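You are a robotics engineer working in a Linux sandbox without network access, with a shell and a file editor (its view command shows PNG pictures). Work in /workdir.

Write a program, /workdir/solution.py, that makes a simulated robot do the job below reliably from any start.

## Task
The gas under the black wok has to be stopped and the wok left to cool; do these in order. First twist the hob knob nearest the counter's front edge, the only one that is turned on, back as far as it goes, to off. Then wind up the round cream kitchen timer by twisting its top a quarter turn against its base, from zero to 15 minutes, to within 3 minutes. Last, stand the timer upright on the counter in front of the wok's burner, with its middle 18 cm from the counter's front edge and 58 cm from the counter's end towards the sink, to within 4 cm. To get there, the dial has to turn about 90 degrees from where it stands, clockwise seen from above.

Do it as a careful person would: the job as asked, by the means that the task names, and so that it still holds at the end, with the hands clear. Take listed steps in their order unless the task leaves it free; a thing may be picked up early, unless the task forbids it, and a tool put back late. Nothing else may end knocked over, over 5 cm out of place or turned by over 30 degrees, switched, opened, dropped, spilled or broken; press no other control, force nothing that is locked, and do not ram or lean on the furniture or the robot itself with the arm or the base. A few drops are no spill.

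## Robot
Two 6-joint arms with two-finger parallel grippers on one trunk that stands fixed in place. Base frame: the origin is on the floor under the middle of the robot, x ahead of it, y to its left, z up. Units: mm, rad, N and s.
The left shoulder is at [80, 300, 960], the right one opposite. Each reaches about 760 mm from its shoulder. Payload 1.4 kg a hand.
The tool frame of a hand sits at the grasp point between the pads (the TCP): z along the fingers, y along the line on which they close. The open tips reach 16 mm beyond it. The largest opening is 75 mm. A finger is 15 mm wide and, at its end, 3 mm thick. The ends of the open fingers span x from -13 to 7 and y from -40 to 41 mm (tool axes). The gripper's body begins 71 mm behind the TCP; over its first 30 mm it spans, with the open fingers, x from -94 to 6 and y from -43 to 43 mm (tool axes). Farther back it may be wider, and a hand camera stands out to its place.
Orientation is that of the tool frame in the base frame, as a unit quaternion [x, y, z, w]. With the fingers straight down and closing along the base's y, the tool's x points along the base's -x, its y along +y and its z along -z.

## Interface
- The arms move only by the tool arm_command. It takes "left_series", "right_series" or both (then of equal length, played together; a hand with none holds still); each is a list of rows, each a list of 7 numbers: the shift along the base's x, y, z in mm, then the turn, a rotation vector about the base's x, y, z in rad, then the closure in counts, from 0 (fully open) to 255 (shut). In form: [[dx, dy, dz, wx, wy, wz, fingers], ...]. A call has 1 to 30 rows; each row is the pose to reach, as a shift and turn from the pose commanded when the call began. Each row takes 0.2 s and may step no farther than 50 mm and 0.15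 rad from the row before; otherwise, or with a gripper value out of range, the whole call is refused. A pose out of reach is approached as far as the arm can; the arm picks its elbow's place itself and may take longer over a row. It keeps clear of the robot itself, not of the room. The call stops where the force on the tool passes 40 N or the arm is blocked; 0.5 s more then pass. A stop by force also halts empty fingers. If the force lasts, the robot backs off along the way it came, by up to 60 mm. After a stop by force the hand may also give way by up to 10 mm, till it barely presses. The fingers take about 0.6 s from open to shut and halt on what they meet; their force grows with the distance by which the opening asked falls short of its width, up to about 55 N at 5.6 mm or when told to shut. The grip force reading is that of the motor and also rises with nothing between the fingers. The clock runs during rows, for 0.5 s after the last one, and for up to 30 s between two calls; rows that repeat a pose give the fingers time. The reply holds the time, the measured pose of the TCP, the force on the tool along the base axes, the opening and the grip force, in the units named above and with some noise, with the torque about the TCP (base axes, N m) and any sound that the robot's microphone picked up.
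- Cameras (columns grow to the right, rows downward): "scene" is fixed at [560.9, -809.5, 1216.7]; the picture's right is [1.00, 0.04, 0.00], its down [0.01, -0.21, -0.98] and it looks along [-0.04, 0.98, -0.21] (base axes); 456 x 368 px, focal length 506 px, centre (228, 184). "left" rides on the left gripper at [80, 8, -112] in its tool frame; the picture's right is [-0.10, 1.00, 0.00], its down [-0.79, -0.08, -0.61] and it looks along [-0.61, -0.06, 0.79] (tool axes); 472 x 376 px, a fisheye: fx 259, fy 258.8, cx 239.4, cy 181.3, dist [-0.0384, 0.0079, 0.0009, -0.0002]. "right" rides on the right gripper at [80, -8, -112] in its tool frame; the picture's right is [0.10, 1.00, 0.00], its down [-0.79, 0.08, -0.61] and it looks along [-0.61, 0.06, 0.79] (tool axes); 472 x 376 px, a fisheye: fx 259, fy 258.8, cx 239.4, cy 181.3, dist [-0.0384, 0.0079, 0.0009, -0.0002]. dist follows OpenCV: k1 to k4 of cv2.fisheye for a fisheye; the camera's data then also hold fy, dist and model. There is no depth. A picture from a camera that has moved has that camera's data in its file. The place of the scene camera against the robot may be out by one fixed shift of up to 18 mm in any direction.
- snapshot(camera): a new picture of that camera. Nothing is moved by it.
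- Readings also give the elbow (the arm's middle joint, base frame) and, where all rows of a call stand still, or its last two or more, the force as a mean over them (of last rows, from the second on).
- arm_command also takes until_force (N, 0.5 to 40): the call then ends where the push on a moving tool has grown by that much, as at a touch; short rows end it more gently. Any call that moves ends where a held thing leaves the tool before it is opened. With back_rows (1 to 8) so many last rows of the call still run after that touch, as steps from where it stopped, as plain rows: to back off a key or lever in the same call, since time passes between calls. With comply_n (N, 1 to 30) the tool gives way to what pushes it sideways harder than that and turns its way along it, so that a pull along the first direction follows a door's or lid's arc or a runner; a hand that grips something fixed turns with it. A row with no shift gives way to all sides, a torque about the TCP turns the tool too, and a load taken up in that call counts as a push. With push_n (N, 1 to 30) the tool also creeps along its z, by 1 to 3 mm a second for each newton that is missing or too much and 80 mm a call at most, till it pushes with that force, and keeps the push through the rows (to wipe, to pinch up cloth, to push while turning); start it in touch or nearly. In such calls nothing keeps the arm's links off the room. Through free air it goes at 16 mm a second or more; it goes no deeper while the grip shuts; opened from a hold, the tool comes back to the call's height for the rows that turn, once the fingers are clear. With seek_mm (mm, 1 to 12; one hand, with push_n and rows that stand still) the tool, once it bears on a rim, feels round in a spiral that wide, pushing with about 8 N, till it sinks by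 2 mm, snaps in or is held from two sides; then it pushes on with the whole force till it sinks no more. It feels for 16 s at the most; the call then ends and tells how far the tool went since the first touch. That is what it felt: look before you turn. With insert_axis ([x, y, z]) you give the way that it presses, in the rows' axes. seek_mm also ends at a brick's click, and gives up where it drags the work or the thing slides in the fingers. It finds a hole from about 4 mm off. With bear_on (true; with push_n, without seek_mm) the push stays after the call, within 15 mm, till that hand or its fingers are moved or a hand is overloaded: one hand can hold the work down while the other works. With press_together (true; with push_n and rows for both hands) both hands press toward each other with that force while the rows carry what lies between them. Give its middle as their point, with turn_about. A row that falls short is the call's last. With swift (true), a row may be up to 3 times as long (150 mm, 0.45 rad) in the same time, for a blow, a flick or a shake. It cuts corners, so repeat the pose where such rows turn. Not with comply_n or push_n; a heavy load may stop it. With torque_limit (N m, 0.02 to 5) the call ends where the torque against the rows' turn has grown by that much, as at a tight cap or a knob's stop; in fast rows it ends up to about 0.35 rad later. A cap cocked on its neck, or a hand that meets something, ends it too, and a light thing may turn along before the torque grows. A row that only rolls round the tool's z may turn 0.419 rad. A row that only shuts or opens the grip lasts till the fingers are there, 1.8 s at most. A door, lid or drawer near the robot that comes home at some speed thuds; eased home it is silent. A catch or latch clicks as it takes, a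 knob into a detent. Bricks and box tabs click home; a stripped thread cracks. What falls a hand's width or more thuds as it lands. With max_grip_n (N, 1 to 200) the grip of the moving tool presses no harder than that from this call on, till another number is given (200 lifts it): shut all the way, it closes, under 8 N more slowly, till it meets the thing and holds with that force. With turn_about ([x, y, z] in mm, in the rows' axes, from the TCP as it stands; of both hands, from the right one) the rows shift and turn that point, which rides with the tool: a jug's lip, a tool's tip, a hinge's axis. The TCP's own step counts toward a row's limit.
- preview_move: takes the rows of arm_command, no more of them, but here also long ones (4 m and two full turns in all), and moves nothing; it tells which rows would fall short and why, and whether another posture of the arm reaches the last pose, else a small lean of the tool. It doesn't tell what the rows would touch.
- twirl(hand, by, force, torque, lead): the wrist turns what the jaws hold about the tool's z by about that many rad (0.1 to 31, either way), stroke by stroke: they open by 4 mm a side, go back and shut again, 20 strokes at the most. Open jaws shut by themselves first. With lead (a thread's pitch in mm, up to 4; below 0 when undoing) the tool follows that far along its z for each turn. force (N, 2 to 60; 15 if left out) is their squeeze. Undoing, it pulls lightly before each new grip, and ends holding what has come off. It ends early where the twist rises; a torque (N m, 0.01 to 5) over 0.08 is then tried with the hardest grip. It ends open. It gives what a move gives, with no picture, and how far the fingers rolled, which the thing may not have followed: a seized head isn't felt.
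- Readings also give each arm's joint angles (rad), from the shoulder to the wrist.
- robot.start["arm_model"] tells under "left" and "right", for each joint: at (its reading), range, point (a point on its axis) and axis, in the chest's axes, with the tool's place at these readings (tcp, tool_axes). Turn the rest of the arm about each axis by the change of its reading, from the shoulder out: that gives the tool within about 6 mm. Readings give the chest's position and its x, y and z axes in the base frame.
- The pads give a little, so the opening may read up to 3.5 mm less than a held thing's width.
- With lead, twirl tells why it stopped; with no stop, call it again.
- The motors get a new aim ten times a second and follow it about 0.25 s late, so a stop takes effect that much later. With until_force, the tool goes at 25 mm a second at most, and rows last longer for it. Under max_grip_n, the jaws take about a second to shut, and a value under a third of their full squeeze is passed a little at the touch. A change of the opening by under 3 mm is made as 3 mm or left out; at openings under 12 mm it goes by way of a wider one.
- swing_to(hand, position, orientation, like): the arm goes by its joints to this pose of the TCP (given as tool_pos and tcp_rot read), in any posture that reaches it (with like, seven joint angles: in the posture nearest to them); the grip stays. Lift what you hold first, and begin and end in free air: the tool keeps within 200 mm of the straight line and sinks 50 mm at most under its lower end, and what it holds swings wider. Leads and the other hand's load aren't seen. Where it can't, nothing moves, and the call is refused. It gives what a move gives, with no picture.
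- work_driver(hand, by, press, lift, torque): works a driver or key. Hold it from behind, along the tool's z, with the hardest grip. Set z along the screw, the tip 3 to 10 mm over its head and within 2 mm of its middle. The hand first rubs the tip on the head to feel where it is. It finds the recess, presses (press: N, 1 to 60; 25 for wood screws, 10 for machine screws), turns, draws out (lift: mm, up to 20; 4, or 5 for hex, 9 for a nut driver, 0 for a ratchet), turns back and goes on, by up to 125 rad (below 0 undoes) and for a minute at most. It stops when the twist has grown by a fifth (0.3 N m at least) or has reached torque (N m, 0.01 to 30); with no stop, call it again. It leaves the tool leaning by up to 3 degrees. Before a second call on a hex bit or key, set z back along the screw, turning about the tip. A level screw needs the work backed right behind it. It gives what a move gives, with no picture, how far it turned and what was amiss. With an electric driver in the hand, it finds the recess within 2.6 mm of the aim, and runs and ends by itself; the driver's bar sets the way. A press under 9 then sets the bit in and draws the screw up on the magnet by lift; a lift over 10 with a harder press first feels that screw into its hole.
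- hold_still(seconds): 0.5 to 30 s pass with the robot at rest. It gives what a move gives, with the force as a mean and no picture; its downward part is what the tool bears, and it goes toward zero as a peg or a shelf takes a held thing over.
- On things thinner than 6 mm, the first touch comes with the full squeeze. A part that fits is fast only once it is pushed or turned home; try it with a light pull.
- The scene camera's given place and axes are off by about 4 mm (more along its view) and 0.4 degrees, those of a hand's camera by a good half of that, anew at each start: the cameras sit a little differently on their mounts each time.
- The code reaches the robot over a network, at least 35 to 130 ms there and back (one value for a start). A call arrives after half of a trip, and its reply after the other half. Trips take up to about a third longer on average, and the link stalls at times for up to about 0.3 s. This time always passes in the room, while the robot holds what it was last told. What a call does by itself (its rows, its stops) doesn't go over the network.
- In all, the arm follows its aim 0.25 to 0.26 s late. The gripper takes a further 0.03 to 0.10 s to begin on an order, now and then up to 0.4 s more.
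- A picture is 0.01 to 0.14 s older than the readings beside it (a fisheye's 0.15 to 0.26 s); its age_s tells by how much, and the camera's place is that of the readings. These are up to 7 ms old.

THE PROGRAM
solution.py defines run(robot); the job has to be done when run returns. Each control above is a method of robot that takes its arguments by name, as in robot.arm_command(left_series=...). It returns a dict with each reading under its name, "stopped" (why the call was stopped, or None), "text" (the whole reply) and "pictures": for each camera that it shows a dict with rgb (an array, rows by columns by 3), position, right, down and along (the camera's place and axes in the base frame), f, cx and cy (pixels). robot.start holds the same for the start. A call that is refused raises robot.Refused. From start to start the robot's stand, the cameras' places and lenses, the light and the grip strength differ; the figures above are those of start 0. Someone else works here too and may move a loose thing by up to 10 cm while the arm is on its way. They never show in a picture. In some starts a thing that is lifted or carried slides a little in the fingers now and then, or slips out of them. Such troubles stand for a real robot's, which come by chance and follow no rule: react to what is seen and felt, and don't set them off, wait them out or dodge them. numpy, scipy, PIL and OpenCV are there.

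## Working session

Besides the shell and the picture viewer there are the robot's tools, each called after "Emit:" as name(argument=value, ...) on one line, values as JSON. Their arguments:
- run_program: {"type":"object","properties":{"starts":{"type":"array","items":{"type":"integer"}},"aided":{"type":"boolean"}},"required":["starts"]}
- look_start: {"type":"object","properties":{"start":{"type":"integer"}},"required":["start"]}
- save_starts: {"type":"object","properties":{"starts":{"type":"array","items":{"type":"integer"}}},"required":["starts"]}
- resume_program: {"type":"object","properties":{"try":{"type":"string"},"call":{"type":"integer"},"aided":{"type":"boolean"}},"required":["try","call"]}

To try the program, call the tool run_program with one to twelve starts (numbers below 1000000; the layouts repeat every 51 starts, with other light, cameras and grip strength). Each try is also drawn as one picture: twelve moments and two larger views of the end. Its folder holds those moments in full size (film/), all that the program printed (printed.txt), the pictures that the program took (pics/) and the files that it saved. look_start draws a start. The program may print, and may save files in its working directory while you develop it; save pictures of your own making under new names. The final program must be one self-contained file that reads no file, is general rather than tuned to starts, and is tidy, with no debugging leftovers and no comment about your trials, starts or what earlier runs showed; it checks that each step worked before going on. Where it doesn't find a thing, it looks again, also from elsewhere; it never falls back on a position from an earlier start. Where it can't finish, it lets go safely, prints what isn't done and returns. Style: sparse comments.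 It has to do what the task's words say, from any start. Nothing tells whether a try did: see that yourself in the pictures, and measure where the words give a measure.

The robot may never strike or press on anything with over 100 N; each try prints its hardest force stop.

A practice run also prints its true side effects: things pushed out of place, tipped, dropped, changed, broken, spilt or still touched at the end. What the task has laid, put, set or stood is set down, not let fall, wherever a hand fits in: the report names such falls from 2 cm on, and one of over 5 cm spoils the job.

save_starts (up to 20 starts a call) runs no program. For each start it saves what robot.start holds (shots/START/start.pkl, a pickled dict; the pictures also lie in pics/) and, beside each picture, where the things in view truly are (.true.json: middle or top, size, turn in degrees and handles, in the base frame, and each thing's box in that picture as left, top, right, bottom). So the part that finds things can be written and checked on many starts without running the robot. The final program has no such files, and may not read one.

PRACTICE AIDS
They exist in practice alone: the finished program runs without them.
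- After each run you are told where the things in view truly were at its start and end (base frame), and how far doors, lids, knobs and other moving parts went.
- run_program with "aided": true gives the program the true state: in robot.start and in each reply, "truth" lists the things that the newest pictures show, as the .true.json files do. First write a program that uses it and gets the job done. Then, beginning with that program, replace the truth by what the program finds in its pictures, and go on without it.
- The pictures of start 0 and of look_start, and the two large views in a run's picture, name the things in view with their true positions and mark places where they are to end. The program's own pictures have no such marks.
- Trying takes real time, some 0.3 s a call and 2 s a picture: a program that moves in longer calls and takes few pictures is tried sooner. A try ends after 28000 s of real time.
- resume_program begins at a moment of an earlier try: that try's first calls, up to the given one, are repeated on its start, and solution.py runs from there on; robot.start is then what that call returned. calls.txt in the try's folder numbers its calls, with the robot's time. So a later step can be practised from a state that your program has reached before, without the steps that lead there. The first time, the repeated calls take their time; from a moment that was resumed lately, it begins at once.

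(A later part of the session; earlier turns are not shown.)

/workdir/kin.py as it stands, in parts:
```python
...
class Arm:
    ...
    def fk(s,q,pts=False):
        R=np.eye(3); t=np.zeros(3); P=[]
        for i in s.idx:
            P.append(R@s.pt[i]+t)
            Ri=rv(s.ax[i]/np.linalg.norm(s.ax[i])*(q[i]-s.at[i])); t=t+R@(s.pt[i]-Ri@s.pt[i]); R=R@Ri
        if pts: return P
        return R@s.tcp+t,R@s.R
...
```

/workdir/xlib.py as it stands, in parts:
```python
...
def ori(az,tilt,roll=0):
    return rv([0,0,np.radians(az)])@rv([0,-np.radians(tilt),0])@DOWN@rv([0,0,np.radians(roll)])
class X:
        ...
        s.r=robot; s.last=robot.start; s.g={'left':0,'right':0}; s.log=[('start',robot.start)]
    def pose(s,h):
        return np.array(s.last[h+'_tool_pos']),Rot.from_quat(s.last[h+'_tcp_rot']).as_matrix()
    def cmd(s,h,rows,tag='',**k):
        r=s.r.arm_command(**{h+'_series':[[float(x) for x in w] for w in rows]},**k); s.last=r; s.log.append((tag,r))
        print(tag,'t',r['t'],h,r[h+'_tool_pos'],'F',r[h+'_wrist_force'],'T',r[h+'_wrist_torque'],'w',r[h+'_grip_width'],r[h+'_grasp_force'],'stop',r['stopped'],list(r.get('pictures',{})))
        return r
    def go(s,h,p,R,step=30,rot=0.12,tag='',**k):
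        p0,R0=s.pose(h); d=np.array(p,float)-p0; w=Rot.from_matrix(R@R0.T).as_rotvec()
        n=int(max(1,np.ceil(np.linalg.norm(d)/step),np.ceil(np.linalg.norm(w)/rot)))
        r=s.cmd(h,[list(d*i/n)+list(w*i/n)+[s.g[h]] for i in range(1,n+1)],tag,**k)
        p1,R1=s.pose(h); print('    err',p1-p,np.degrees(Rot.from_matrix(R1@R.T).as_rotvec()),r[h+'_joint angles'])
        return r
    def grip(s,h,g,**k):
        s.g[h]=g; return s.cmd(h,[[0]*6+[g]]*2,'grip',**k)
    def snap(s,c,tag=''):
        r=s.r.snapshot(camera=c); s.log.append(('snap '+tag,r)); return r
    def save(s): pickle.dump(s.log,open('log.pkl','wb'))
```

View /workdir/pics/m.png

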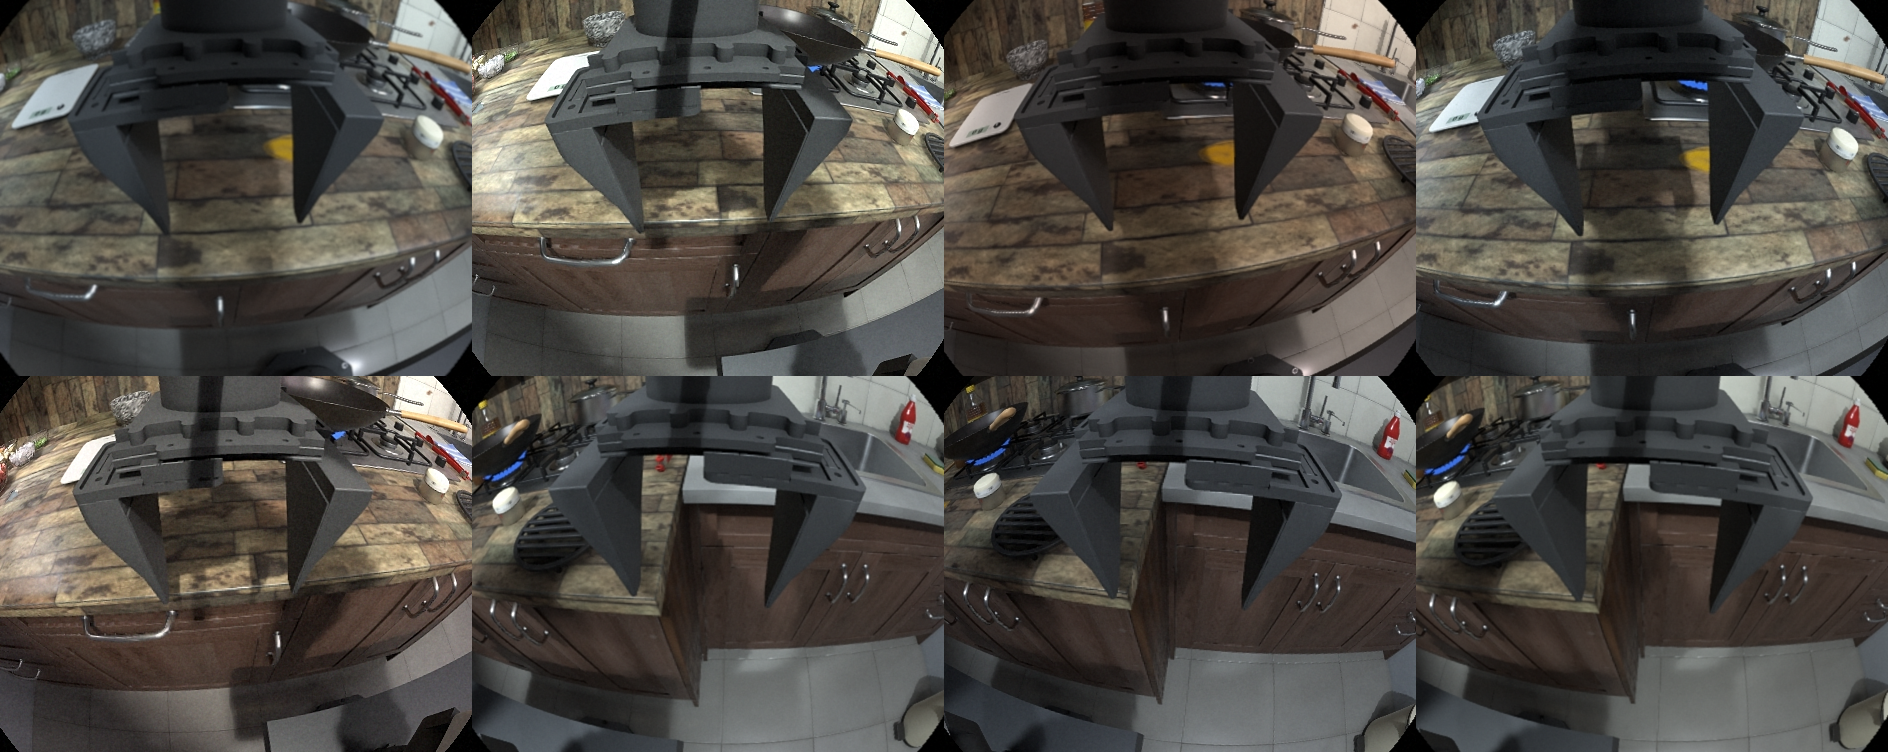

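Emit:
run_program(starts=[3], aided=true)

```text
start 3: the program ran to its end; ended at 90 s after 56 calls; force stops 0; side effects: none; picture: runs/009_start3/film.png
truly, at the start (base frame, mm): hob front left knob middle [705.0, -205.0, 925.0], turned to 90.0 degrees (shut 0.0, open 160.0); dial middle [540.0, 0.0, 953.0], turned to 0.0 degrees (shut 0.0, open 355.0); kitchen timer middle [540.0, 0.0, 922.0], turned -90.0 degrees; counter before the hob top [480.0, 130.0, 905.0], turned -90.0 degrees; trivet middle [475.0, -170.0, 914.0], turned -90.0 degrees; right pan cupboard door middle [404.0, -165.0, 511.0], turned to 0.0 degrees (shut 0.0, open 108.0); left pan cupboard door middle [404.0, 163.0, 511.0], turned to 0.0 degrees (shut 0.0, open 108.0)
truly, at the end (base frame, mm): hob front left knob middle [705.0, -205.0, 925.0], turned to 90.0 degrees (shut 0.0, open 160.0); dial middle [540.0, 0.0, 953.0], turned to 0.0 degrees (shut 0.0, open 355.0); kitchen timer middle [540.0, 0.0, 922.0], turned -90.0 degrees; counter before the hob top [480.0, 130.0, 905.0], turned -90.0 degrees; trivet middle [475.0, -170.0, 914.0], turned -90.0 degrees; wok middle [725.0, 145.0, 1020.0], turned -122.0 degrees; right pan cupboard door middle [404.0, -165.0, 511.0], turned to 0.0 degrees (shut 0.0, open 108.0)
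truly, parts that move: hob front left knob turns from 0 (shut) to 160 (open) degrees: 90 at the start, 90 to 90 on the way, 90 at the end; dial turns from 0 (shut) to 355 (open) degrees: 0 at the start, 0 to 0 on the way, 0 at the end; right pan cupboard door turns from 0 (shut) to 108 (open) degrees: 0 at the start, 0 to 0 on the way, 0 at the end; left pan cupboard door turns from 0 (shut) to 108 (open) degrees: 0 at the start, 0 to 0 on the way, 0 at the end
 t 1.7 left [305.5, 300.2, 1029.4] F [-3.5, -0.9, -2.3] T [-0.02, -0.05, -0.01] w 75.0 0.1 stop None []
    err [-0.9  0.2 -0.6] [ 0.3 -0.2 -0.2] [0.003, 0.079, 0.0, 1.546, 1.513, 1.576, -0.002]
 t 4.2 left [471.2, 102.2, 1016.1] F [3.6, -1.8, 3.3] T [0.07, 0.11, -0.01] w 75.0 0.0 stop None []
    err [1.2 2.2 6.1] [-0.3  0.   0.3] [0.428, 0.11, 0.0, 1.773, 0.386, 1.497, -0.054]
 t 7.7 left [470.3, 101.7, 1014.7] F [1.2, 0.5, 1.1] T [0.04, 0.06, 0.02] w 75.0 0.0 stop None []
STEP (0, 0, -20) [1.1 0.1 0.9] [ 0.3  0.1 -0.2] [ 0.2  0.1 -0.4] [ 0.2  0.1 -0.6]
STEP (0, 0, 20) [-0.3 -0.2 -9.1] [-0.2 -0.1 -8.9] [-0.2 -0.2 -8.8] [-0.1  0.  -8.5]
STEP (0, 0, 5) [ 1.  -0.4 -7.4] [ 1.  -0.5 -7.3] [ 1.1 -0.5 -7.1] [ 1.1 -0.6 -6.9]
STEP (0, 0, -5) [ 1.3 -0.8 -3.1] [ 1.2 -0.7 -3.2] [ 1.2 -0.7 -3.3] [ 1.1 -0.7 -3.4]
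STEP (4, 4, 0) [-2.  -2.8 -3.7] [-1.9 -2.7 -3.7] [-1.9 -2.6 -3.6] [-1.8 -2.5 -3.6]
STEP (-4, -4, 0) [ 1.2 -0.4 -3.3] [ 1.2 -0.4 -3.5] [ 1.1 -0.4 -3.6] [ 1.  -0.5 -3.6]
STEP (20, -12, 0) [-1.4  0.6 -3.4] [-1.4  0.5 -3.3] [-1.4  0.4 -3.2] [-1.3  0.3 -3.1]
STEP (-20, 12, 0) [ 1.4 -2.1 -7.3] [ 1.3 -2.1 -7.4] [ 1.3 -2.1 -7.4] [ 1.2 -2.  -7.5]
STEP (2, 2, 0) [-0.4 -2.9 -7.5] [-0.4 -2.8 -7.5] [-0.4 -2.7 -7.4] [-0.4 -2.6 -7.4]
STEP (2, 2, 0) [-1.2 -2.  -7.4] [-1.2 -2.  -7.3] [-1.2 -2.  -7.3] [-1.1 -1.9 -7.2]
STEP (2, 2, 0) [-2.1 -2.3 -7.2] [-2.1 -2.3 -7.1] [-2.  -2.2 -7. ] [-1.9 -2.2 -6.8]
STEP (0, 0, -3) [-1.1 -2.7 -3.4] [-1.1 -2.7 -3.5] [-1.1 -2.6 -3.5] [-1.1 -2.6 -3.5]
STEP (0, 0, -3) [-0.3 -2.6 -0.9] [-0.4 -2.5 -0.9] [-0.4 -2.4 -1. ] [-0.4 -2.3 -1.2]
```

```bash
cd /workdir; df -h . | tail -1; cat > e6.py <<'E'
def tr(r,n):
    for t in r['truth']:
        if t['name']==n: return t
def run(robot):
    x=X(robot); import builtins
    known={}
    def upd(r):
        for t in r['truth']: known[t['name']]=t
    upd(robot.start)
    def look(h,tag):
        r=x.snap(h,tag); upd(r); r['state']={k:x.last[k] for k in x.last if k.startswith(h)}; r['known']=dict(known)
        a=known.get('kitchen timer'); b=known.get('dial')
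        print('TRUE',tag,a and (a['centre'],a['yaw'],a['tilt']),b and b['now'],known.get('hob front left knob',{}).get('now'))
    def go(h,p,R,n=2,**k):
        for i in range(n):
            x.go(h,p,R,**k)
            if np.linalg.norm(x.pose(h)[0]-p)<2.5: break
    def timer(): return np.array(known['kitchen timer']['centre'][:2]+[905.])
    try:
        for h in('left','right'):
            p,R=x.pose(h); x.go(h,[p[0],p[1],1030],ori(0,0),tag='up')
        go('right',[380,-290,1100],ori(0,22),1); look('right','R1')
        go('left',[340,300,1060],ori(-55,12),1); look('left','L1')
        go('right',[370,-270,1030],ori(0,5),1); look('right','R0')
        K=np.array(known['hob front left knob']['centre']); K[2]=932
        G=K+[-165,435,-27]
        h='right'; tilt=52 if K[0]>680 else 44
        go(h,K+[-170,-25,125],ori(5,34),1); look(h,'K0')
        R=ori(1,tilt)
        for d in (90,40):
            go(h,K-R[:,2]*d,R,step=20); look(h,'K%d'%d)
        for i in range(5):
            go(h,K,R,step=10); look(h,'Kat')
            x.grip(h,255,max_grip_n=20); _,R0=x.pose(h)
            r=x.cmd(h,[[0,0,0,0,0,np.radians(3*j),255] for j in range(1,11)],'turn',torque_limit=0.25)
            print('TURNED',np.degrees(Rot.from_matrix(x.pose(h)[1]@R0.T).as_rotvec()))
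            look(h,'Kheld'); x.grip(h,0)
            if r['stopped']: print(r['text'][-400:]); break
        go(h,K,R,1); go(h,K-R[:,2]*90,R,1); go(h,K+[-170,-25,125],ori(5,34),1); look(h,'K0after')
        go(h,[380,-290,1100],ori(0,22),1); look(h,'R1after'); go(h,[300,-340,1050],ori(0,10),1)
        h='left'
        go(h,[370,230,1070],ori(-35,25),1); look(h,'L2')
        def side(az,tilt):
            R=ori(az,tilt)
            for d in (130,75,35,0):
                T=timer()+[0,0,45]; go(h,T-R[:,2]*d,R,step=20 if d>50 else 10); look(h,'T%d'%d)
            x.grip(h,255,max_grip_n=200); look(h,'Theld'); return R
        def carry(to,R):
            p=x.pose(h)[0]; go(h,p+[0,0,16],R,step=6); go(h,[to[0],to[1],p[2]+16],R,step=15); look(h,'Tcarried')
            x.go(h,[to[0],to[1],p[2]-8],R,step=4); x.grip(h,0); look(h,'Tput')
            go(h,x.pose(h)[0]-R[:,2]*70,R,1,step=12); look(h,'T70')
        T=timer(); R=side(np.degrees(np.arctan2(T[1]-300,T[0]-60)),55)
        W=G+[-95,0,0]; carry(W,R)
        go(h,timer()+[-10,0,110],ori(30,22),1); look(h,'V110')
        R=ori(30,8)
        go(h,timer()+[0,0,85],R); look(h,'V85')
        go(h,timer()+[0,0,51],R,step=8); look(h,'V51'); x.grip(h,255); look(h,'Vheld'); _,R0=x.pose(h)
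        r=x.cmd(h,[[0]*6+[255]]*6+[[0,0,0,0,0,-np.radians(93*j/20),255] for j in range(1,21)],'wind',push_n=13,insert_axis=[0,0,-1])
        print('TURNED',np.degrees(Rot.from_matrix(x.pose(h)[1]@R0.T).as_rotvec())); look(h,'Vwound')
        x.grip(h,0); look(h,'Vopen')
        go(h,timer()+[0,0,90],ori(-60,12),2,step=10); look(h,'V90')
        R=side(0,45); carry(G,R)
        go(h,[330,300,1040],ori(-10,20),1); look(h,'end')
    finally: x.save()
E
cat xlib.py e6.py > solution.py
```

```text
/dev/vda        252G  1.6G   80G   2% /
```

Emit:
run_program(starts=[0,1,2], aided=true)

```text
start 0: the program ran to its end; ended at 122 s after 113 calls; force stops 0; side effects: none; picture: runs/010_start0/film.png
truly, at the start (base frame, mm): hob front left knob middle [705.0, -205.0, 925.0], turned to 90.0 degrees (shut 0.0, open 160.0); dial middle [540.0, 0.0, 953.0], turned to 0.0 degrees (shut 0.0, open 355.0); kitchen timer middle [540.0, 0.0, 922.0], turned -90.0 degrees; counter before the hob top [480.0, 130.0, 905.0], turned -90.0 degrees; trivet middle [475.0, -170.0, 914.0], turned -90.0 degrees; right pan cupboard door middle [404.0, -165.0, 511.0], turned to 0.0 degrees (shut 0.0, open 108.0); left pan cupboard door middle [404.0, 163.0, 511.0], turned to 0.0 degrees (shut 0.0, open 108.0)
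truly, at the end (base frame, mm): hob front left knob middle [705.0, -205.0, 925.0], turned to 0.2 degrees (shut 0.0, open 160.0); dial middle [542.0, 229.0, 953.0], turned to 0.8 degrees (shut 0.0, open 355.0); kitchen timer middle [542.0, 229.0, 922.0], turned 179.0 degrees; counter before the hob top [480.0, 130.0, 905.0], turned -90.0 degrees; trivet middle [475.0, -170.0, 914.0], turned -90.0 degrees; wok middle [725.0, 145.0, 1020.0], turned -122.0 degrees
truly, parts that move: hob front left knob turns from 0 (shut) to 160 (open) degrees: 90 at the start, 0.2 to 90 on the way, 0.2 at the end; dial turns from 0 (shut) to 355 (open) degrees: 0 at the start, 0 to 1.3 on the way, 0.8 at the end; right pan cupboard door turns from 0 (shut) to 108 (open) degrees: 0 at the start, 0 to 0 on the way, 0 at the end; left pan cupboard door turns from 0 (shut) to 108 (open) degrees: 0 at the start, 0 to 0 on the way, 0 at the end; hob back left knob turns from 0 (shut) to 160 (open) degrees: 0 at the start, 0 to 0 on the way, 0 at the end; hob back right knob turns from 0 (shut) to 160 (open) degrees: 0 at the start, 0 to 0 on the way, 0 at the end; hob front right knob turns from 0 (shut) to 160 (open) degrees: 0 at the start, 0 to 0 on the way, 0 at the end; store cupboard drawer slides from 0 (shut) to 475 (open) mm: -0 at the start, -0 to -0 on the way, -0 at the end
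 t 106.3 left [426.8, 210.4, 975.4] F [-0.3, -0.7, 1.7] T [0.04, 0.06, 0.06] w 74.7 0.1 stop None []
    err [1.5 0.4 0.7] [ 0.3 -0.3 -0. ] [0.312, -0.096, 0.0, 2.089, 0.384, 1.794, 0.22]
TRUE T35 ([450.0, 210.0, 922.0], 179.0, 0) 1.0 0.2
 t 107.7 left [448.8, 210.5, 947.3] F [0.7, -0.4, 0.9] T [0.04, 0.0, -0.03] w 74.7 0.3 stop None []
    err [-1.2  0.5 -2.7] [ 0.3  0.4 -0.2] [0.288, 0.016, 0.0, 2.091, 0.278, 1.772, 0.201]
 t 108.5 left [449.6, 210.3, 947.6] F [1.9, -0.5, 1.1] T [0.07, 0.07, 0.04] w 74.7 0.1 stop None []
    err [-0.4  0.3 -2.4] [ 0.   0.2 -0.4] [0.286, 0.017, 0.0, 2.091, 0.272, 1.768, 0.202]
TRUE T0 ([450.0, 210.0, 922.0], 179.0, 0) 1.0 0.2
grip t 109.7 left [449.8, 210.6, 947.5] F [-0.7, -1.0, -0.1] T [0.12, -0.05, 0.06] w 62.2 54.8 stop None []
TRUE Theld ([450.0, 210.0, 922.0], 179.0, 0) 1.0 0.2
 t 110.9 left [444.0, 211.5, 949.6] F [0.2, -1.0, -3.8] T [-0.01, -0.09, -0.02] w 62.2 54.6 stop None []
    err [ -5.8   0.9 -13.9] [ 0.4  2.4 -0.1] [0.286, 0.016, 0.0, 2.063, 0.339, 1.766, 0.208]
 t 112.0 left [447.6, 211.1, 960.7] F [-0.8, 0.6, -4.4] T [-0.02, -0.01, -0.03] w 62.2 54.4 stop None []
    err [-2.2  0.5 -2.8] [-0.   1.   0.1] [0.286, 0.003, 0.0, 2.042, 0.349, 1.77, 0.209]
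 t 114.0 left [541.4, 228.6, 971.5] F [-7.9, 0.9, -4.0] T [-0.03, -0.09, 0.06] w 62.2 54.8 stop None []
    err [ 1.4 -1.4  8. ] [-0.4 -1.2  0.6] [0.18, 0.295, 0.0, 1.686, 0.361, 1.702, 0.138]
 t 114.9 left [541.1, 229.0, 966.4] F [-7.4, 1.5, -2.6] T [-0.08, -0.06, -0.04] w 62.2 54.5 stop None []
    err [ 1.1 -1.   2.9] [-0.1 -0.5 -0.3] [0.176, 0.302, 0.0, 1.691, 0.36, 1.691, 0.122]
TRUE Tcarried ([541.0, 229.0, 940.0], 179.0, 1) 1.0 0.2
 t 116.9 left [541.7, 229.8, 947.3] F [0.4, -1.6, 2.5] T [-0.04, 0.19, 0.03] w 62.2 55.0 stop None []
    err [ 1.7 -0.2  7.8] [-0.  -0.9 -0.3] [0.175, 0.318, 0.0, 1.751, 0.281, 1.691, 0.119]
grip t 118.0 left [545.7, 229.6, 950.5] F [0.3, -0.4, 2.1] T [-0.01, 0.07, 0.01] w 75.1 0.1 stop None []
TRUE Tput ([542.0, 229.0, 922.0], 179.0, 0) 0.8 0.2
 t 119.8 left [500.1, 231.4, 991.9] F [1.2, 0.6, -0.4] T [-0.02, -0.06, -0.06] w 75.1 0.1 stop None []
    err [ 3.9  1.8 -8.1] [-0.3  0.1  0. ] [0.19, 0.143, 0.0, 1.777, 0.447, 1.702, 0.14]
TRUE T70 ([542.0, 229.0, 922.0], 179.0, 0) 0.8 0.2
 t 121.8 left [328.7, 300.7, 1040.9] F [0.2, -1.3, -1.8] T [0.01, -0.01, 0.06] w 75.1 0.0 stop None []
    err [-1.3  0.7  0.9] [ 0.7  0.5 -0. ] [-0.005, -0.131, 0.0, 1.7, 1.237, 1.52, -0.173]
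TRUE end ([542.0, 229.0, 922.0], 179.0, 0) 0.8 0.2

start 1: the program ran to its end; ended at 100 s after 93 calls; force stops 0; side effects: none; picture: runs/010_start1/film.png
truly, at the start (base frame, mm): hob front left knob middle [655.0, -255.0, 925.0], turned to 90.0 degrees (shut 0.0, open 160.0); dial middle [490.0, -50.0, 953.0], turned to 0.0 degrees (shut 0.0, open 355.0); kitchen timer middle [490.0, -50.0, 922.0], turned -90.0 degrees; counter before the hob top [430.0, 80.0, 905.0], turned -90.0 degrees; trivet middle [425.0, -220.0, 914.0], turned -90.0 degrees; wok middle [675.0, 95.0, 1020.0], turned -122.0 degrees; store cupboard drawer middle [552.0, 578.0, 779.0], slid to -0.0 (shut 0.0, open 475.0)
truly, at the end (base frame, mm): hob front left knob middle [655.0, -255.0, 925.0], turned to 63.9 degrees (shut 0.0, open 160.0); dial middle [493.0, 183.0, 953.0], turned to 0.0 degrees (shut 0.0, open 355.0); kitchen timer middle [493.0, 183.0, 922.0], turned -176.0 degrees; counter before the hob top [430.0, 80.0, 905.0], turned -90.0 degrees; trivet middle [425.0, -220.0, 914.0], turned -90.0 degrees; wok middle [675.0, 95.0, 1020.0], turned -122.0 degrees; store cupboard drawer middle [552.0, 578.0, 779.0], slid to -0.0 (shut 0.0, open 475.0); kitchen scale tare button middle [627.0, 611.0, 924.0], slid to -0.0 (shut 0.0, open 2.0)
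truly, parts that move: hob front left knob turns from 0 (shut) to 160 (open) degrees: 90 at the start, 63.9 to 90 on the way, 63.9 at the end; dial turns from 0 (shut) to 355 (open) degrees: 0 at the start, 0 to 0.2 on the way, 0 at the end; store cupboard drawer slides from 0 (shut) to 475 (open) mm: -0 at the start, -0 to -0 on the way, -0 at the end; hob back left knob turns from 0 (shut) to 160 (open) degrees: 0 at the start, 0 to 0 on the way, 0 at the end; kitchen scale tare button slides from 0 (shut) to 2 (open) mm: -0 at the start, -0 to -0 on the way, -0 at the end; hob back right knob turns from 0 (shut) to 160 (open) degrees: 0 at the start, 0 to 0 on the way, 0 at the end; hob front right knob turns from 0 (shut) to 160 (open) degrees: 0 at the start, 0 to 0 on the way, 0 at the end; left pan cupboard door turns from 0 (shut) to 108 (open) degrees: 0 at the start, 0 to 0 on the way, 0 at the end
2.1] T [0.03, 0.05, 0.0] w 74.8 0.0 stop None []
    err [-0.4 -0.2 -0.3] [ 0.1 -0.   0. ] [0.524, -0.468, 0.0, 2.232, 0.667, 1.934, 0.387]
TRUE T75 ([374.0, 200.0, 922.0], -177.0, 0) 0.0 63.9
 t 84.3 left [349.7, 199.6, 975.2] F [-1.0, -0.8, 2.9] T [0.03, 0.07, 0.06] w 74.8 0.2 stop None []
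    err [ 0.4 -0.4  0.5] [ 0.2 -0.2  0.1] [0.463, -0.361, 0.0, 2.285, 0.487, 1.897, 0.337]
TRUE T35 ([374.0, 200.0, 922.0], -177.0, 0) 0.0 63.9
 t 85.8 left [374.3, 199.7, 950.7] F [0.0, -0.7, 1.8] T [0.04, 0.04, 0.08] w 74.8 0.1 stop None []
    err [ 0.3 -0.3  0.7] [ 0.1 -0.  -0.1] [0.415, -0.25, 0.0, 2.309, 0.342, 1.861, 0.298]
TRUE T0 ([374.0, 200.0, 922.0], -177.0, 0) 0.0 63.9
grip t 87.1 left [374.8, 199.3, 950.5] F [-2.0, 0.7, 1.6] T [0.01, 0.06, 0.05] w 61.0 57.0 stop None []
TRUE Theld ([374.0, 202.0, 922.0], -177.0, 0) -0.0 63.9
 t 88.5 left [367.2, 202.4, 952.6] F [-1.1, 0.3, -4.0] T [-0.01, -0.11, 0.05] w 61.0 56.7 stop None []
    err [ -7.6   3.1 -13.9] [ 0.9  2.7 -0.3] [0.41, -0.251, 0.0, 2.276, 0.422, 1.85, 0.298]
 t 89.7 left [372.4, 200.4, 961.2] F [1.6, -0.1, -2.1] T [0.04, 0.17, -0.08] w 61.0 56.7 stop None []
    err [-2.4  1.1 -5.3] [0.6 1.1 0.1] [0.415, -0.255, 0.0, 2.258, 0.419, 1.862, 0.302]
 t 91.9 left [491.3, 177.4, 973.6] F [-7.3, 1.7, -4.5] T [0.01, -0.07, 0.11] w 61.0 56.7 stop None []
    err [ 1.3 -2.6  7.1] [-0.5 -1.4  0.4] [0.344, 0.162, 0.0, 1.84, 0.36, 1.815, 0.253]
 t 92.7 left [490.5, 179.3, 966.2] F [-3.1, 0.9, -1.7] T [-0.03, -0.01, -0.01] w 61.0 56.1 stop None []
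    err [ 0.5 -0.7 -0.3] [ 0.  -0.  -0.1] [0.337, 0.178, 0.0, 1.836, 0.37, 1.806, 0.243]
TRUE Tcarried ([490.0, 183.0, 938.0], -176.0, 0) 0.0 63.9
 t 94.6 left [493.4, 179.7, 950.6] F [1.3, -1.9, 2.3] T [0.02, 0.13, 0.04] w 61.0 56.2 stop None []
    err [ 3.4 -0.3  8.1] [-0.3 -0.6  0. ] [0.333, 0.194, 0.0, 1.888, 0.29, 1.805, 0.241]
grip t 95.8 left [495.5, 179.1, 952.4] F [0.6, -1.2, 1.8] T [0.04, 0.11, 0.02] w 75.1 0.0 stop None []
TRUE Tput ([493.0, 183.0, 922.0], -176.0, 0) 0.0 63.9
 t 97.7 left [448.2, 180.0, 995.3] F [0.5, -0.3, -1.1] T [0.0, -0.1, -0.06] w 75.1 0.1 stop None []
    err [ 2.2  0.9 -6.6] [-0.3  0.1 -0.5] [0.374, 0.01, 0.0, 1.902, 0.478, 1.824, 0.269]
TRUE T70 ([493.0, 183.0, 922.0], -176.0, 0) 0.0 63.9
 t 99.6 left [329.9, 300.3, 1041.4] F [-0.5, 0.2, -2.4] T [0.05, -0.07, 0.05] w 75.1 0.2 stop None []
    err [-0.1  0.3  1.4] [ 0.2 -0.1  0.4] [-0.009, -0.134, 0.0, 1.702, 1.229, 1.511, -0.169]
TRUE end ([493.0, 183.0, 922.0], -176.0, 0) 0.0 63.9

start 2: the program ran to its end; ended at 134 s after 113 calls; force stops 0; side effects: none; picture: runs/010_start2/film.png
truly, at the start (base frame, mm): hob front left knob middle [655.0, -205.0, 925.0], turned to 90.0 degrees (shut 0.0, open 160.0); dial middle [490.0, 0.0, 953.0], turned to 0.0 degrees (shut 0.0, open 355.0); kitchen timer middle [490.0, 0.0, 922.0], turned -90.0 degrees; counter before the hob top [430.0, 130.0, 905.0], turned -90.0 degrees; trivet middle [425.0, -170.0, 914.0], turned -90.0 degrees; tongs middle [736.0, -290.0, 920.0], turned 0.0 degrees; dish cloth middle [790.0, -450.0, 913.0], its own corners [[713.0, -526.0, 915.0], [720.0, -527.0, 918.0], [719.0, -522.0, 919.0], [716.0, -519.0, 920.0]], 27% lying open; store cupboard drawer middle [552.0, 628.0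, 779.0], slid to -0.0 (shut 0.0, open 475.0); right pan cupboard door middle [354.0, -165.0, 511.0], turned to 0.0 degrees (shut 0.0, open 108.0)
truly, at the end (base frame, mm): hob front left knob middle [655.0, -205.0, 925.0], turned to 0.2 degrees (shut 0.0, open 160.0); dial middle [494.0, 231.0, 953.0], turned to 89.7 degrees (shut 0.0, open 355.0); kitchen timer middle [494.0, 231.0, 922.0], turned -89.0 degrees; counter before the hob top [430.0, 130.0, 905.0], turned -90.0 degrees; trivet middle [425.0, -170.0, 914.0], turned -90.0 degrees; wok middle [675.0, 145.0, 1020.0], turned -122.0 degrees
truly, parts that move: hob front left knob turns from 0 (shut) to 160 (open) degrees: 90 at the start, 0 to 90.6 on the way, 0.2 at the end; dial turns from 0 (shut) to 355 (open) degrees: 0 at the start, 0 to 92.1 on the way, 89.7 at the end; store cupboard drawer slides from 0 (shut) to 475 (open) mm: -0 at the start, -0 to -0 on the way, -0 at the end; right pan cupboard door turns from 0 (shut) to 108 (open) degrees: 0 at the start, 0 to 0 on the way, 0 at the end; hob back left knob turns from 0 (shut) to 160 (open) degrees: 0 at the start, 0 to 0 on the way, 0 at the end; kitchen scale tare button slides from 0 (shut) to 2 (open) mm: -0 at the start, -0 to -0 on the way, -0 at the end; hob back right knob turns from 0 (shut) to 160 (open) degrees: 0 at the start, 0 to 0 on the way, 0 at the end; hob front right knob turns from 0 (shut) to 160 (open) degrees: 0 at the start, 0 to 0 on the way, 0 at the end
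, 2.8] T [0.03, 0.06, 0.04] w 74.8 0.1 stop None []
    err [-0.6  0.2 -1.4] [ 0.1 -0.   0. ] [0.337, -0.464, 0.0, 2.243, 0.607, 1.81, 0.243]
TRUE T75 ([393.0, 233.0, 922.0], -90.0, 0) 90.7 0.2
 t 117.2 left [368.5, 231.9, 976.6] F [-2.4, 1.1, 1.9] T [0.01, 0.1, 0.02] w 74.8 0.1 stop None []
    err [ 0.2 -1.1  1.9] [-0.1 -0.   0.3] [0.297, -0.346, 0.0, 2.276, 0.449, 1.78, 0.218]
TRUE T35 ([393.0, 233.0, 922.0], -90.0, 0) 90.6 0.2
 t 118.8 left [393.7, 233.6, 948.5] F [0.1, -2.6, 2.9] T [0.01, 0.08, 0.08] w 74.8 0.1 stop None []
    err [ 0.7  0.6 -1.5] [-0.1 -0.  -0.4] [0.26, -0.225, 0.0, 2.306, 0.291, 1.749, 0.183]
TRUE T0 ([393.0, 233.0, 922.0], -90.0, 0) 90.4 0.2
grip t 120.7 left [393.5, 233.0, 947.1] F [0.4, -0.7, 3.2] T [0.1, 0.2, 0.05] w 61.2 58.0 stop None []
TRUE Theld ([393.0, 235.0, 922.0], -90.0, 0) 90.4 0.2
 t 122.0 left [387.6, 234.9, 948.0] F [-0.4, -0.1, -4.3] T [0.03, -0.13, 0.05] w 61.2 57.8 stop None []
    err [ -5.9   1.9 -15.1] [ 0.4  2.4 -0.4] [0.26, -0.222, 0.0, 2.281, 0.356, 1.747, 0.183]
 t 123.3 left [391.2, 234.3, 962.3] F [-1.2, 1.1, -5.7] T [-0.01, -0.07, 0.01] w 61.2 58.0 stop None []
    err [-2.3  1.3 -0.8] [0.2 0.6 0.1] [0.264, -0.241, 0.0, 2.253, 0.372, 1.759, 0.19]
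 t 125.3 left [488.2, 228.7, 966.1] F [-6.1, 0.3, -4.1] T [0.01, -0.04, 0.11] w 61.2 57.5 stop None []
    err [-1.8 -1.3  3. ] [-0.3 -0.4  0.6] [0.208, 0.113, 0.0, 1.918, 0.328, 1.724, 0.157]
 t 126.2 left [490.5, 229.7, 963.5] F [-4.6, 1.5, -3.7] T [-0.02, -0.05, 0.06] w 61.2 57.9 stop None []
    err [ 0.5 -0.3  0.4] [ 0.1 -0.  -0.3] [0.202, 0.129, 0.0, 1.911, 0.328, 1.712, 0.14]
TRUE Tcarried ([490.0, 231.0, 939.0], -89.0, 0) 90.4 0.2
 t 128.3 left [494.2, 229.4, 947.4] F [-0.1, 0.0, 2.2] T [0.04, 0.06, 0.0] w 61.2 57.7 stop None []
    err [ 4.2 -0.6  8.3] [-0.1 -1.2 -0. ] [0.201, 0.145, 0.0, 1.967, 0.234, 1.712, 0.14]
grip t 129.6 left [496.6, 229.1, 949.1] F [0.5, -0.5, 1.0] T [0.06, 0.11, 0.05] w 75.0 0.0 stop None []
TRUE Tput ([494.0, 231.0, 922.0], -89.0, 0) 90.1 0.2
 t 131.6 left [450.8, 228.4, 997.6] F [2.2, 0.3, -1.0] T [-0.01, -0.08, -0.09] w 75.0 0.1 stop None []
    err [ 3.7 -0.7 -1. ] [-0.5 -0.9 -0.3] [0.229, -0.051, 0.0, 1.967, 0.435, 1.726, 0.161]
TRUE T70 ([494.0, 231.0, 922.0], -89.0, 0) 89.9 0.2
 t 133.4 left [326.7, 297.8, 1037.6] F [0.6, -0.3, -1.7] T [0.02, -0.07, 0.07] w 75.0 0.2 stop None []
    err [-3.3 -2.2 -2.4] [0.6 1.  0.5] [0.003, -0.133, 0.0, 1.714, 1.234, 1.525, -0.154]
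TRUE end ([494.0, 231.0, 922.0], -89.0, 0) 89.7 0.2
```

```bash
cd /workdir; for s in 0 1 2; do echo == $s; grep -E "^(turn|TURNED)" runs/010_start$s/printed.txt | cut -c1-230;  grep -B1 -A5 -E "TRUE Vheld" runs/010_start$s/printed.txt | cut -c1-200; grep "TRUE V51" runs/010_start$s/printed.txt; done
```

```text
== 0
turn t 23.4 right [703.3, -208.2, 929.4] F [-11.1, 0.8, 0.3] T [-0.04, -0.12, -0.09] w 35.5 17.3 stop None []
TURNED [-0.3  0.6 29.6]
turn t 32.9 right [703.0, -207.1, 930.7] F [0.9, -0.1, -0.2] T [0.17, 0.05, -0.12] w 35.1 16.7 stop None []
TURNED [-0.6  1.  28.8]
turn t 42.4 right [702.6, -207.6, 932.6] F [-0.9, -0.2, 0.8] T [0.05, 0.04, -0.08] w 35.1 16.3 stop None []
TURNED [-0.3  0.6 28.4]
turn t 50.3 right [709.9, -206.9, 929.8] F [-0.1, 0.4, -1.0] T [-0.19, 0.12, -0.03] w 34.8 16.4 stop stopped in row 3 (right hand): the torque grew by the amount asked; the commanded pose is now the measured one []
TURNED [ 0.1 -0.2  2.4]
TURNED [ -0.6  -6.4 -91.9]
grip t 89.6 left [440.6, 234.5, 954.3] F [2.8, -0.7, 2.2] T [0.1, 0.04, 0.04] w 61.0 55.2 stop None []
TRUE Vheld ([440.0, 235.0, 922.0], -91.0, 0) 0.1 0.2
wind t 95.4 left [443.7, 218.4, 953.4] F [-5.2, -2.0, 12.8] T [-0.23, 0.22, 0.15] w 61.0 54.5 stop None []
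TURNED [ -0.6  -6.4 -91.9]
TRUE Vwound ([450.0, 210.0, 924.0], 178.0, 5) 1.3 0.2
grip t 96.6 left [439.4, 231.6, 922.5] F [0.2, 0.3, 1.2] T [-0.06, 0.08, 0.04] w 74.7 0.0 stop None []
TRUE Vopen ([450.0, 210.0, 922.0], 178.0, 0) 1.0 0.2
TRUE V51 ([440.0, 235.0, 922.0], -91.0, 0) -0.0 0.2
== 1
turn t 23.8 right [660.5, -255.9, 943.5] F [6.9, -0.7, 4.0] T [-0.23, -0.01, -0.02] w 35.1 17.5 stop stopped in row 9 (right hand): the torque grew by the amount asked; the commanded pose is now the measured one []
TURNED [-2.2 -0.1 25.6]
TURNED [  1.1   2.3 -91.1]
grip t 66.3 left [396.6, 181.3, 953.9] F [-0.4, -0.1, 0.5] T [0.02, 0.01, 0.03] w 60.8 56.1 stop None []
TRUE Vheld ([394.0, 183.0, 922.0], -86.0, 0) 0.1 63.9
wind t 72.2 left [379.5, 191.3, 953.4] F [-6.9, 1.9, 13.8] T [0.13, -0.16, 0.16] w 60.8 56.2 stop None []
TURNED [  1.1   2.3 -91.1]
TRUE Vwound ([374.0, 199.0, 923.0], -177.0, 3) 0.2 63.9
grip t 73.5 left [392.7, 182.9, 928.3] F [-0.3, 0.1, 2.7] T [0.14, 0.04, 0.11] w 74.8 0.3 stop None []
TRUE Vopen ([374.0, 200.0, 922.0], -177.0, 0) -0.0 63.9
TRUE V51 ([396.0, 181.0, 922.0], -87.0, 0) 0.1 63.9
== 2
turn t 24.1 right [659.6, -206.9, 935.0] F [-7.7, -0.3, 0.6] T [0.15, 0.0, -0.1] w 33.7 17.3 stop None []
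TURNED [ 0.8 -0.1 29.1]
turn t 35.9 right [656.2, -208.4, 932.5] F [-14.1, -0.3, 0.5] T [0.1, 0.0, -0.13] w 33.9 17.8 stop None []
TURNED [ 0.1 -0.5 28.6]
turn t 47.6 right [657.0, -207.6, 933.9] F [-4.5, -0.3, -0.5] T [0.2, 0.06, -0.13] w 33.7 17.2 stop None []
TURNED [ 0.2 -0.4 28.8]
turn t 56.8 right [656.0, -209.0, 930.7] F [-1.4, -1.2, -0.6] T [-0.06, 0.1, 0.04] w 34.1 16.8 stop stopped in row 3 (right hand): the torque grew by the amount asked; the commanded pose is now the measured one []
TURNED [-0.5 -0.   2.4]
TURNED [  2.1  -1.7 -92.3]
grip t 98.8 left [397.3, 229.4, 957.7] F [4.0, -0.8, 3.2] T [0.1, 0.12, 0.04] w 60.7 57.9 stop None []
TRUE Vheld ([395.0, 230.0, 922.0], -89.0, 0) 0.0 0.2
wind t 104.8 left [397.9, 229.7, 958.1] F [-1.5, -2.5, 13.4] T [0.38, 0.15, 0.12] w 60.7 57.9 stop None []
TURNED [  2.1  -1.7 -92.3]
TRUE Vwound ([395.0, 231.0, 923.0], -89.0, 3) 92.1 0.2
grip t 106.6 left [397.1, 229.7, 959.8] F [0.9, -0.3, 0.9] T [0.04, 0.06, 0.07] w 74.8 0.0 stop None []
TRUE Vopen ([393.0, 233.0, 922.0], -90.0, 0) 91.6 0.2
TRUE V51 ([396.0, 230.0, 922.0], -89.0, 0) 0.0 0.2
```

```bash
cd /workdir; cat > stiff.py <<'E'
import re,pickle,numpy as np
from kin import *
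np.set_printoptions(precision=3,suppress=True,linewidth=200)
def jac(A,q):
    p,R=A.fk(q); J=[]
    for i in A.idx:
        d=np.array(q,float); d[i]+=1e-5; p2,R2=A.fk(d)
        J.append(np.r_[(p2-p)/1e-2,Rot.from_matrix(R2@R.T).as_rotvec()/1e-5])
    return np.array(J).T
if __name__=='__main__':
  D=[]
  for s in (0,1,2):
    st=pickle.load(open(f'shots/{s}/start.pkl','rb')); A={h:Arm(st,h) for h in('left','right')}
    L=open(f'runs/010_start{s}/printed.txt').read().split('\n'); prev={}
    num=lambda t:np.array([float(v) for v in re.findall(r'-?\d+\.?\d*',t)])
    for i,l in enumerate(L):
        m=re.match(r'(\w*) t \S+ (\w+) (\[.*?\]) F (\[.*?\]) T (\[.*?\])',l)
        if not m: continue
        h=m[2]
        if not L[i+1].startswith('    err'): prev.pop(h,None); continue
        g=re.findall(r'\[.*?\]',L[i+1]); e=np.r_[num(g[0])/1e3,np.radians(num(g[1]))]; q=num(g[2])
        J=jac(A[h],q); tau=J.T@np.r_[num(m[4]),num(m[5])]
        if h in prev and np.abs(q-prev[h][0]).max()<0.25: D.append((np.linalg.solve(J,e),tau-prev[h][1],tau))
        prev[h]=(q,tau)
  a=np.array([d[0] for d in D]); b=np.array([d[1] for d in D]); t=np.array([d[2] for d in D])
  print(len(D))
  for j in range(6): print(j,'K',(a[:,j]@b[:,j])/(a[:,j]@a[:,j]),(b[:,j]@b[:,j])/(a[:,j]@b[:,j]),'corr',np.corrcoef(a[:,j],b[:,j])[0,1],'tau pct',np.percentile(t[:,j],[5,50,95]))
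E
python3 stiff.py; grep -n "" runs/010_start0/calls.txt | awk '$2>86 && $2<97' ; grep -n "" runs/010_start1/calls.txt | awk '$2>63 && $2<73'
```

```text
79
0 K 9.357740817133108 1609.3686276176861 corr 0.049426638747431105 tau pct [-0.362  0.017  0.636]
1 K 30.97318528019944 810.2885353061737 corr 0.18495459809053613 tau pct [-1.066  0.033  1.645]
2 K 127.01921094899845 346.1465139887833 corr 0.586998562384254 tau pct [-1.293  0.25   2.944]
3 K -26.723332648283876 -760.9679273064678 corr -0.15647318424387624 tau pct [-0.74   0.3    2.181]
4 K 1.6446234936381834 443.080626337468 corr 0.08622835467324859 tau pct [-0.211 -0.003  0.163]
5 K -1.2318021370499395 -435.5320668105215 corr -0.08631028862378082 tau pct [-0.138 -0.005  0.114]
76:76 86.2 s arm_command
77:77 86.3 s snapshot
78:78 87.9 s arm_command
79:79 87.9 s snapshot
80:80 89.6 s arm_command
81:81 89.6 s snapshot
82:82 95.4 s arm_command
83:83 95.4 s snapshot
84:84 96.6 s arm_command
85:85 96.6 s snapshot
58:58 63.6 s arm_command
59:59 64.5 s arm_command
60:60 64.5 s snapshot
61:61 66.3 s arm_command
62:62 66.4 s snapshot
63:63 72.2 s arm_command
64:64 72.3 s snapshot
```

```bash
cd /workdir; python3 - <<'E'
s=open('xlib.py').read()
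s=s.replace("s.last=r; s.log.append((tag,r))","s.last=r; r['rows']=rows; s.log.append((tag,r))")
s=s.replace("        print(tag,'t'","        s.p(tag,'t'").replace("; print('    err'","; s.p('    err'")
s=s.replace("    def pose(s,h):","    def p(s,*a): print(*a,file=open('detail.txt','a'))\n    def pose(s,h):")
open('xlib.py','w').write(s)
E
cat > e7.py <<'E'
def tr(r,n):
    for t in r['truth']:
        if t['name']==n: return t
def run(robot):
    x=X(robot); h='left'
    def st(tag=''):
        r=x.snap(h); a=tr(r,'kitchen timer'); b=tr(r,'dial'); p,R=x.pose(h)
        print(tag,p,np.degrees(Rot.from_matrix(R@R0.T).as_rotvec()),'F',x.last[h+'_wrist_force'],x.last[h+'_wrist_torque'],'TRUE',a['centre'],a['yaw'],a['tilt'],b['centre'],b['now']); return np.array(a['centre'])
    try:
        R0=ori(0,0); c=st(); c[2]=956
        x.go(h,c,R0); x.go(h,c,R0); x.grip(h,255); st('grip')
        for d in [(0,0,-10)]*4+[(8,0,0),(8,0,0),(-16,0,0),(0,8,0),(0,-16,0),(0,8,0)]:
            x.cmd(h,[list(np.array(d)/2)+[0,0,0,255]]+[list(d)+[0,0,0,255]]*4); st(str(d))
        for w in [(0,3,0),(0,-6,0),(0,3,0),(3,0,0),(-6,0,0),(3,0,0)]:
            x.cmd(h,[[0,0,0]+list(np.radians(w))+[255]]*4); st('w'+str(w))
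    finally: x.save()
E
cat xlib.py e7.py > solution.py
```

```text
(no output)
```

Emit:
resume_program(try="runs/010_start0", call=78, aided=true)

```text
start 0: the program ran to its end; ended at 116 s after 37 calls; force stops 0; side effects: timer is still touched; timer/top is still touched; picture: runs/011_start0/film.png
truly, at the start (base frame, mm): hob front left knob middle [705.0, -205.0, 925.0], turned to 90.0 degrees (shut 0.0, open 160.0); dial middle [540.0, 0.0, 953.0], turned to 0.0 degrees (shut 0.0, open 355.0); kitchen timer middle [540.0, 0.0, 922.0], turned -90.0 degrees; counter before the hob top [480.0, 130.0, 905.0], turned -90.0 degrees; trivet middle [475.0, -170.0, 914.0], turned -90.0 degrees; right pan cupboard door middle [404.0, -165.0, 511.0], turned to 0.0 degrees (shut 0.0, open 108.0); left pan cupboard door middle [404.0, 163.0, 511.0], turned to 0.0 degrees (shut 0.0, open 108.0)
truly, at the end (base frame, mm): hob front left knob middle [705.0, -205.0, 925.0], turned to 0.2 degrees (shut 0.0, open 160.0); dial middle [442.0, 236.0, 953.0], turned to -0.0 degrees (shut 0.0, open 355.0); kitchen timer middle [441.0, 236.0, 923.0], turned -90.0 degrees; counter before the hob top [480.0, 130.0, 905.0], turned -90.0 degrees; trivet middle [475.0, -170.0, 914.0], turned -90.0 degrees; wok middle [725.0, 145.0, 1020.0], turned -122.0 degrees; salt dish middle [815.0, 410.0, 928.0], turned -90.0 degrees
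truly, parts that move: hob front left knob turns from 0 (shut) to 160 (open) degrees: 90 at the start, 0.2 to 90 on the way, 0.2 at the end; dial turns from 0 (shut) to 355 (open) degrees: 0 at the start, 0 to 0.3 on the way, -0 at the end; right pan cupboard door turns from 0 (shut) to 108 (open) degrees: 0 at the start, 0 to 0 on the way, 0 at the end; left pan cupboard door turns from 0 (shut) to 108 (open) degrees: 0 at the start, 0 to 0 on the way, 0 at the end; hob back left knob turns from 0 (shut) to 160 (open) degrees: 0 at the start, 0 to 0 on the way, 0 at the end; hob front right knob turns from 0 (shut) to 160 (open) degrees: 0 at the start, 0 to 0 on the way, 0 at the end
-0.3] F [-5.8, 0.9, -0.3] [-0.04, 0.02, 0.02] TRUE [440.0, 236.0, 922.0] -91.0 0 [440.0, 236.0, 953.0] 0.2
(0, 0, -10) [439.5 235.  955.9] [-0.1  0.1 -0.5] F [6.8, -0.9, 8.3] [-0.05, 0.05, 0.03] TRUE [440.0, 236.0, 922.0] -91.0 0 [440.0, 236.0, 953.0] 0.2
(0, 0, -10) [438.6 235.3 955.8] [-0.2 -1.  -0.3] F [4.4, -0.5, 10.5] [0.08, 0.3, 0.02] TRUE [440.0, 236.0, 923.0] -91.0 1 [439.0, 236.0, 953.0] 0.2
(0, 0, -10) [439.2 235.2 954.8] [-0.3 -1.9 -0.5] F [4.4, -1.1, 15.6] [0.22, 0.27, -0.03] TRUE [440.0, 236.0, 922.0] -91.0 0 [440.0, 236.0, 953.0] -0.0
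(0, 0, -10) [439.4 235.1 954.1] [-0.3 -2.9 -0.5] F [3.8, -0.5, 18.9] [0.24, 0.24, -0.02] TRUE [440.0, 236.0, 922.0] -91.0 0 [440.0, 236.0, 953.0] -0.0
(8, 0, 0) [441.  236.1 954.7] [-0.1 -1.8 -0.3] F [-6.0, 0.3, 13.1] [0.05, -0.4, 0.04] TRUE [441.0, 236.0, 923.0] -91.0 1 [441.0, 236.0, 953.0] 0.0
(8, 0, 0) [442.6 235.8 955.4] [ 0.1 -0.3 -0.3] F [-7.4, 1.0, 13.1] [0.1, -0.33, 0.01] TRUE [441.0, 236.0, 923.0] -91.0 2 [442.0, 236.0, 954.0] 0.0
(-16, 0, 0) [439.7 235.1 954. ] [-0.3 -2.9 -0.5] F [3.9, 0.1, 18.0] [0.19, 0.26, -0.04] TRUE [440.0, 236.0, 922.0] -91.0 0 [440.0, 236.0, 953.0] -0.0
(0, 8, 0) [440.1 237.3 954. ] [-0.3 -3.1 -0.5] F [3.7, -2.2, 17.4] [0.39, 0.23, 0.07] TRUE [440.0, 236.0, 922.0] -91.0 0 [440.0, 236.0, 953.0] 0.2
(0, -16, 0) [439.7 234.1 953.9] [-0.2 -3.  -0.5] F [-4.1, 4.3, 14.6] [-0.21, -0.12, -0.05] TRUE [440.0, 236.0, 922.0] -91.0 0 [440.0, 236.0, 953.0] -0.0
(0, 8, 0) [439.9 235.3 953.8] [-0.2 -3.  -0.3] F [1.2, 1.0, 16.7] [-0.04, -0.06, 0.01] TRUE [440.0, 236.0, 922.0] -91.0 0 [440.0, 236.0, 953.0] -0.0
w(0, 3, 0) [441.1 236.  955. ] [ 0.  -1.1 -0.5] F [-3.7, 0.6, 14.5] [0.09, -0.51, 0.02] TRUE [441.0, 236.0, 923.0] -91.0 2 [442.0, 236.0, 953.0] 0.2
w(0, -6, 0) [439.6 235.5 953.6] [-0.6 -5.7 -0.7] F [2.4, 0.1, 18.0] [0.26, 0.28, -0.04] TRUE [441.0, 236.0, 922.0] -90.0 0 [441.0, 236.0, 953.0] 0.3
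w(0, 3, 0) [441.  236.  954.2] [-0.3 -3.8 -0.6] F [-6.1, 1.3, 13.8] [0.02, -0.51, 0.02] TRUE [441.0, 236.0, 923.0] -90.0 1 [442.0, 236.0, 953.0] 0.1
w(3, 0, 0) [440.8 234.4 954.4] [ 1.1 -3.7 -0.9] F [-2.5, 1.8, 14.4] [-0.28, -0.27, -0.04] TRUE [441.0, 236.0, 923.0] -90.0 2 [442.0, 235.0, 954.0] -0.0
w(-6, 0, 0) [441.1 237.6 954.8] [-1.8 -3.3 -0.5] F [0.3, -0.6, 17.6] [0.43, -0.33, 0.02] TRUE [441.0, 237.0, 923.0] -90.0 2 [442.0, 237.0, 953.0] -0.0
w(3, 0, 0) [440.9 235.7 954.2] [-0.6 -3.4 -0.7] F [-1.2, 0.7, 15.7] [0.04, -0.46, -0.02] TRUE [441.0, 236.0, 923.0] -90.0 1 [442.0, 236.0, 953.0] -0.0
```

```bash
cd /workdir; cat > e8.py <<'E'
def tr(r,n):
    for t in r['truth']:
        if t['name']==n: return t
def run(robot):
    x=X(robot); h='left'; x.snap(h)
    def st(tag='',quiet=False):
        r=x.last; a=tr(r,'kitchen timer'); b=tr(r,'dial'); p,R=x.pose(h)
        if not quiet: print(tag,p,'F',np.array(x.last[h+'_wrist_force']),'|',a['centre'][:2],a['yaw'],'tilt',a['tilt'],'dial',b['now'])
        return np.array(a['centre'])
    def trial(az,tilt,push,turn,n,**k):
        print('--',az,tilt,push,k)
        R0=ori(az,tilt); c=st(quiet=True); c[2]=956
        x.go(h,c,R0,step=10); x.go(h,c,R0); x.grip(h,255); st('grip'); p0=x.pose(h)[0]
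        x.cmd(h,[[0]*6+[255]]*10,push_n=push,**k); st('push')
        for i in range(n):
            x.cmd(h,[[0,0,0,0,0,-np.radians(turn/n*j/7),255] for j in range(1,8)],push_n=push,**k); st('turn')
        x.cmd(h,[[0,0,push*2.2*j/5,0,0,0,255] for j in range(1,6)]); st('ease')
        x.grip(h,0); st('open')
    try:
        x.cmd(h,[[0]*7])
        trial(30,8,13,90,3,insert_axis=[0,0,-1])
        trial(30,0,13,90,3)
        trial(30,0,26,90,3)
    finally: x.save()
E
cat xlib.py e8.py > solution.py
```

```text
(no output)
```

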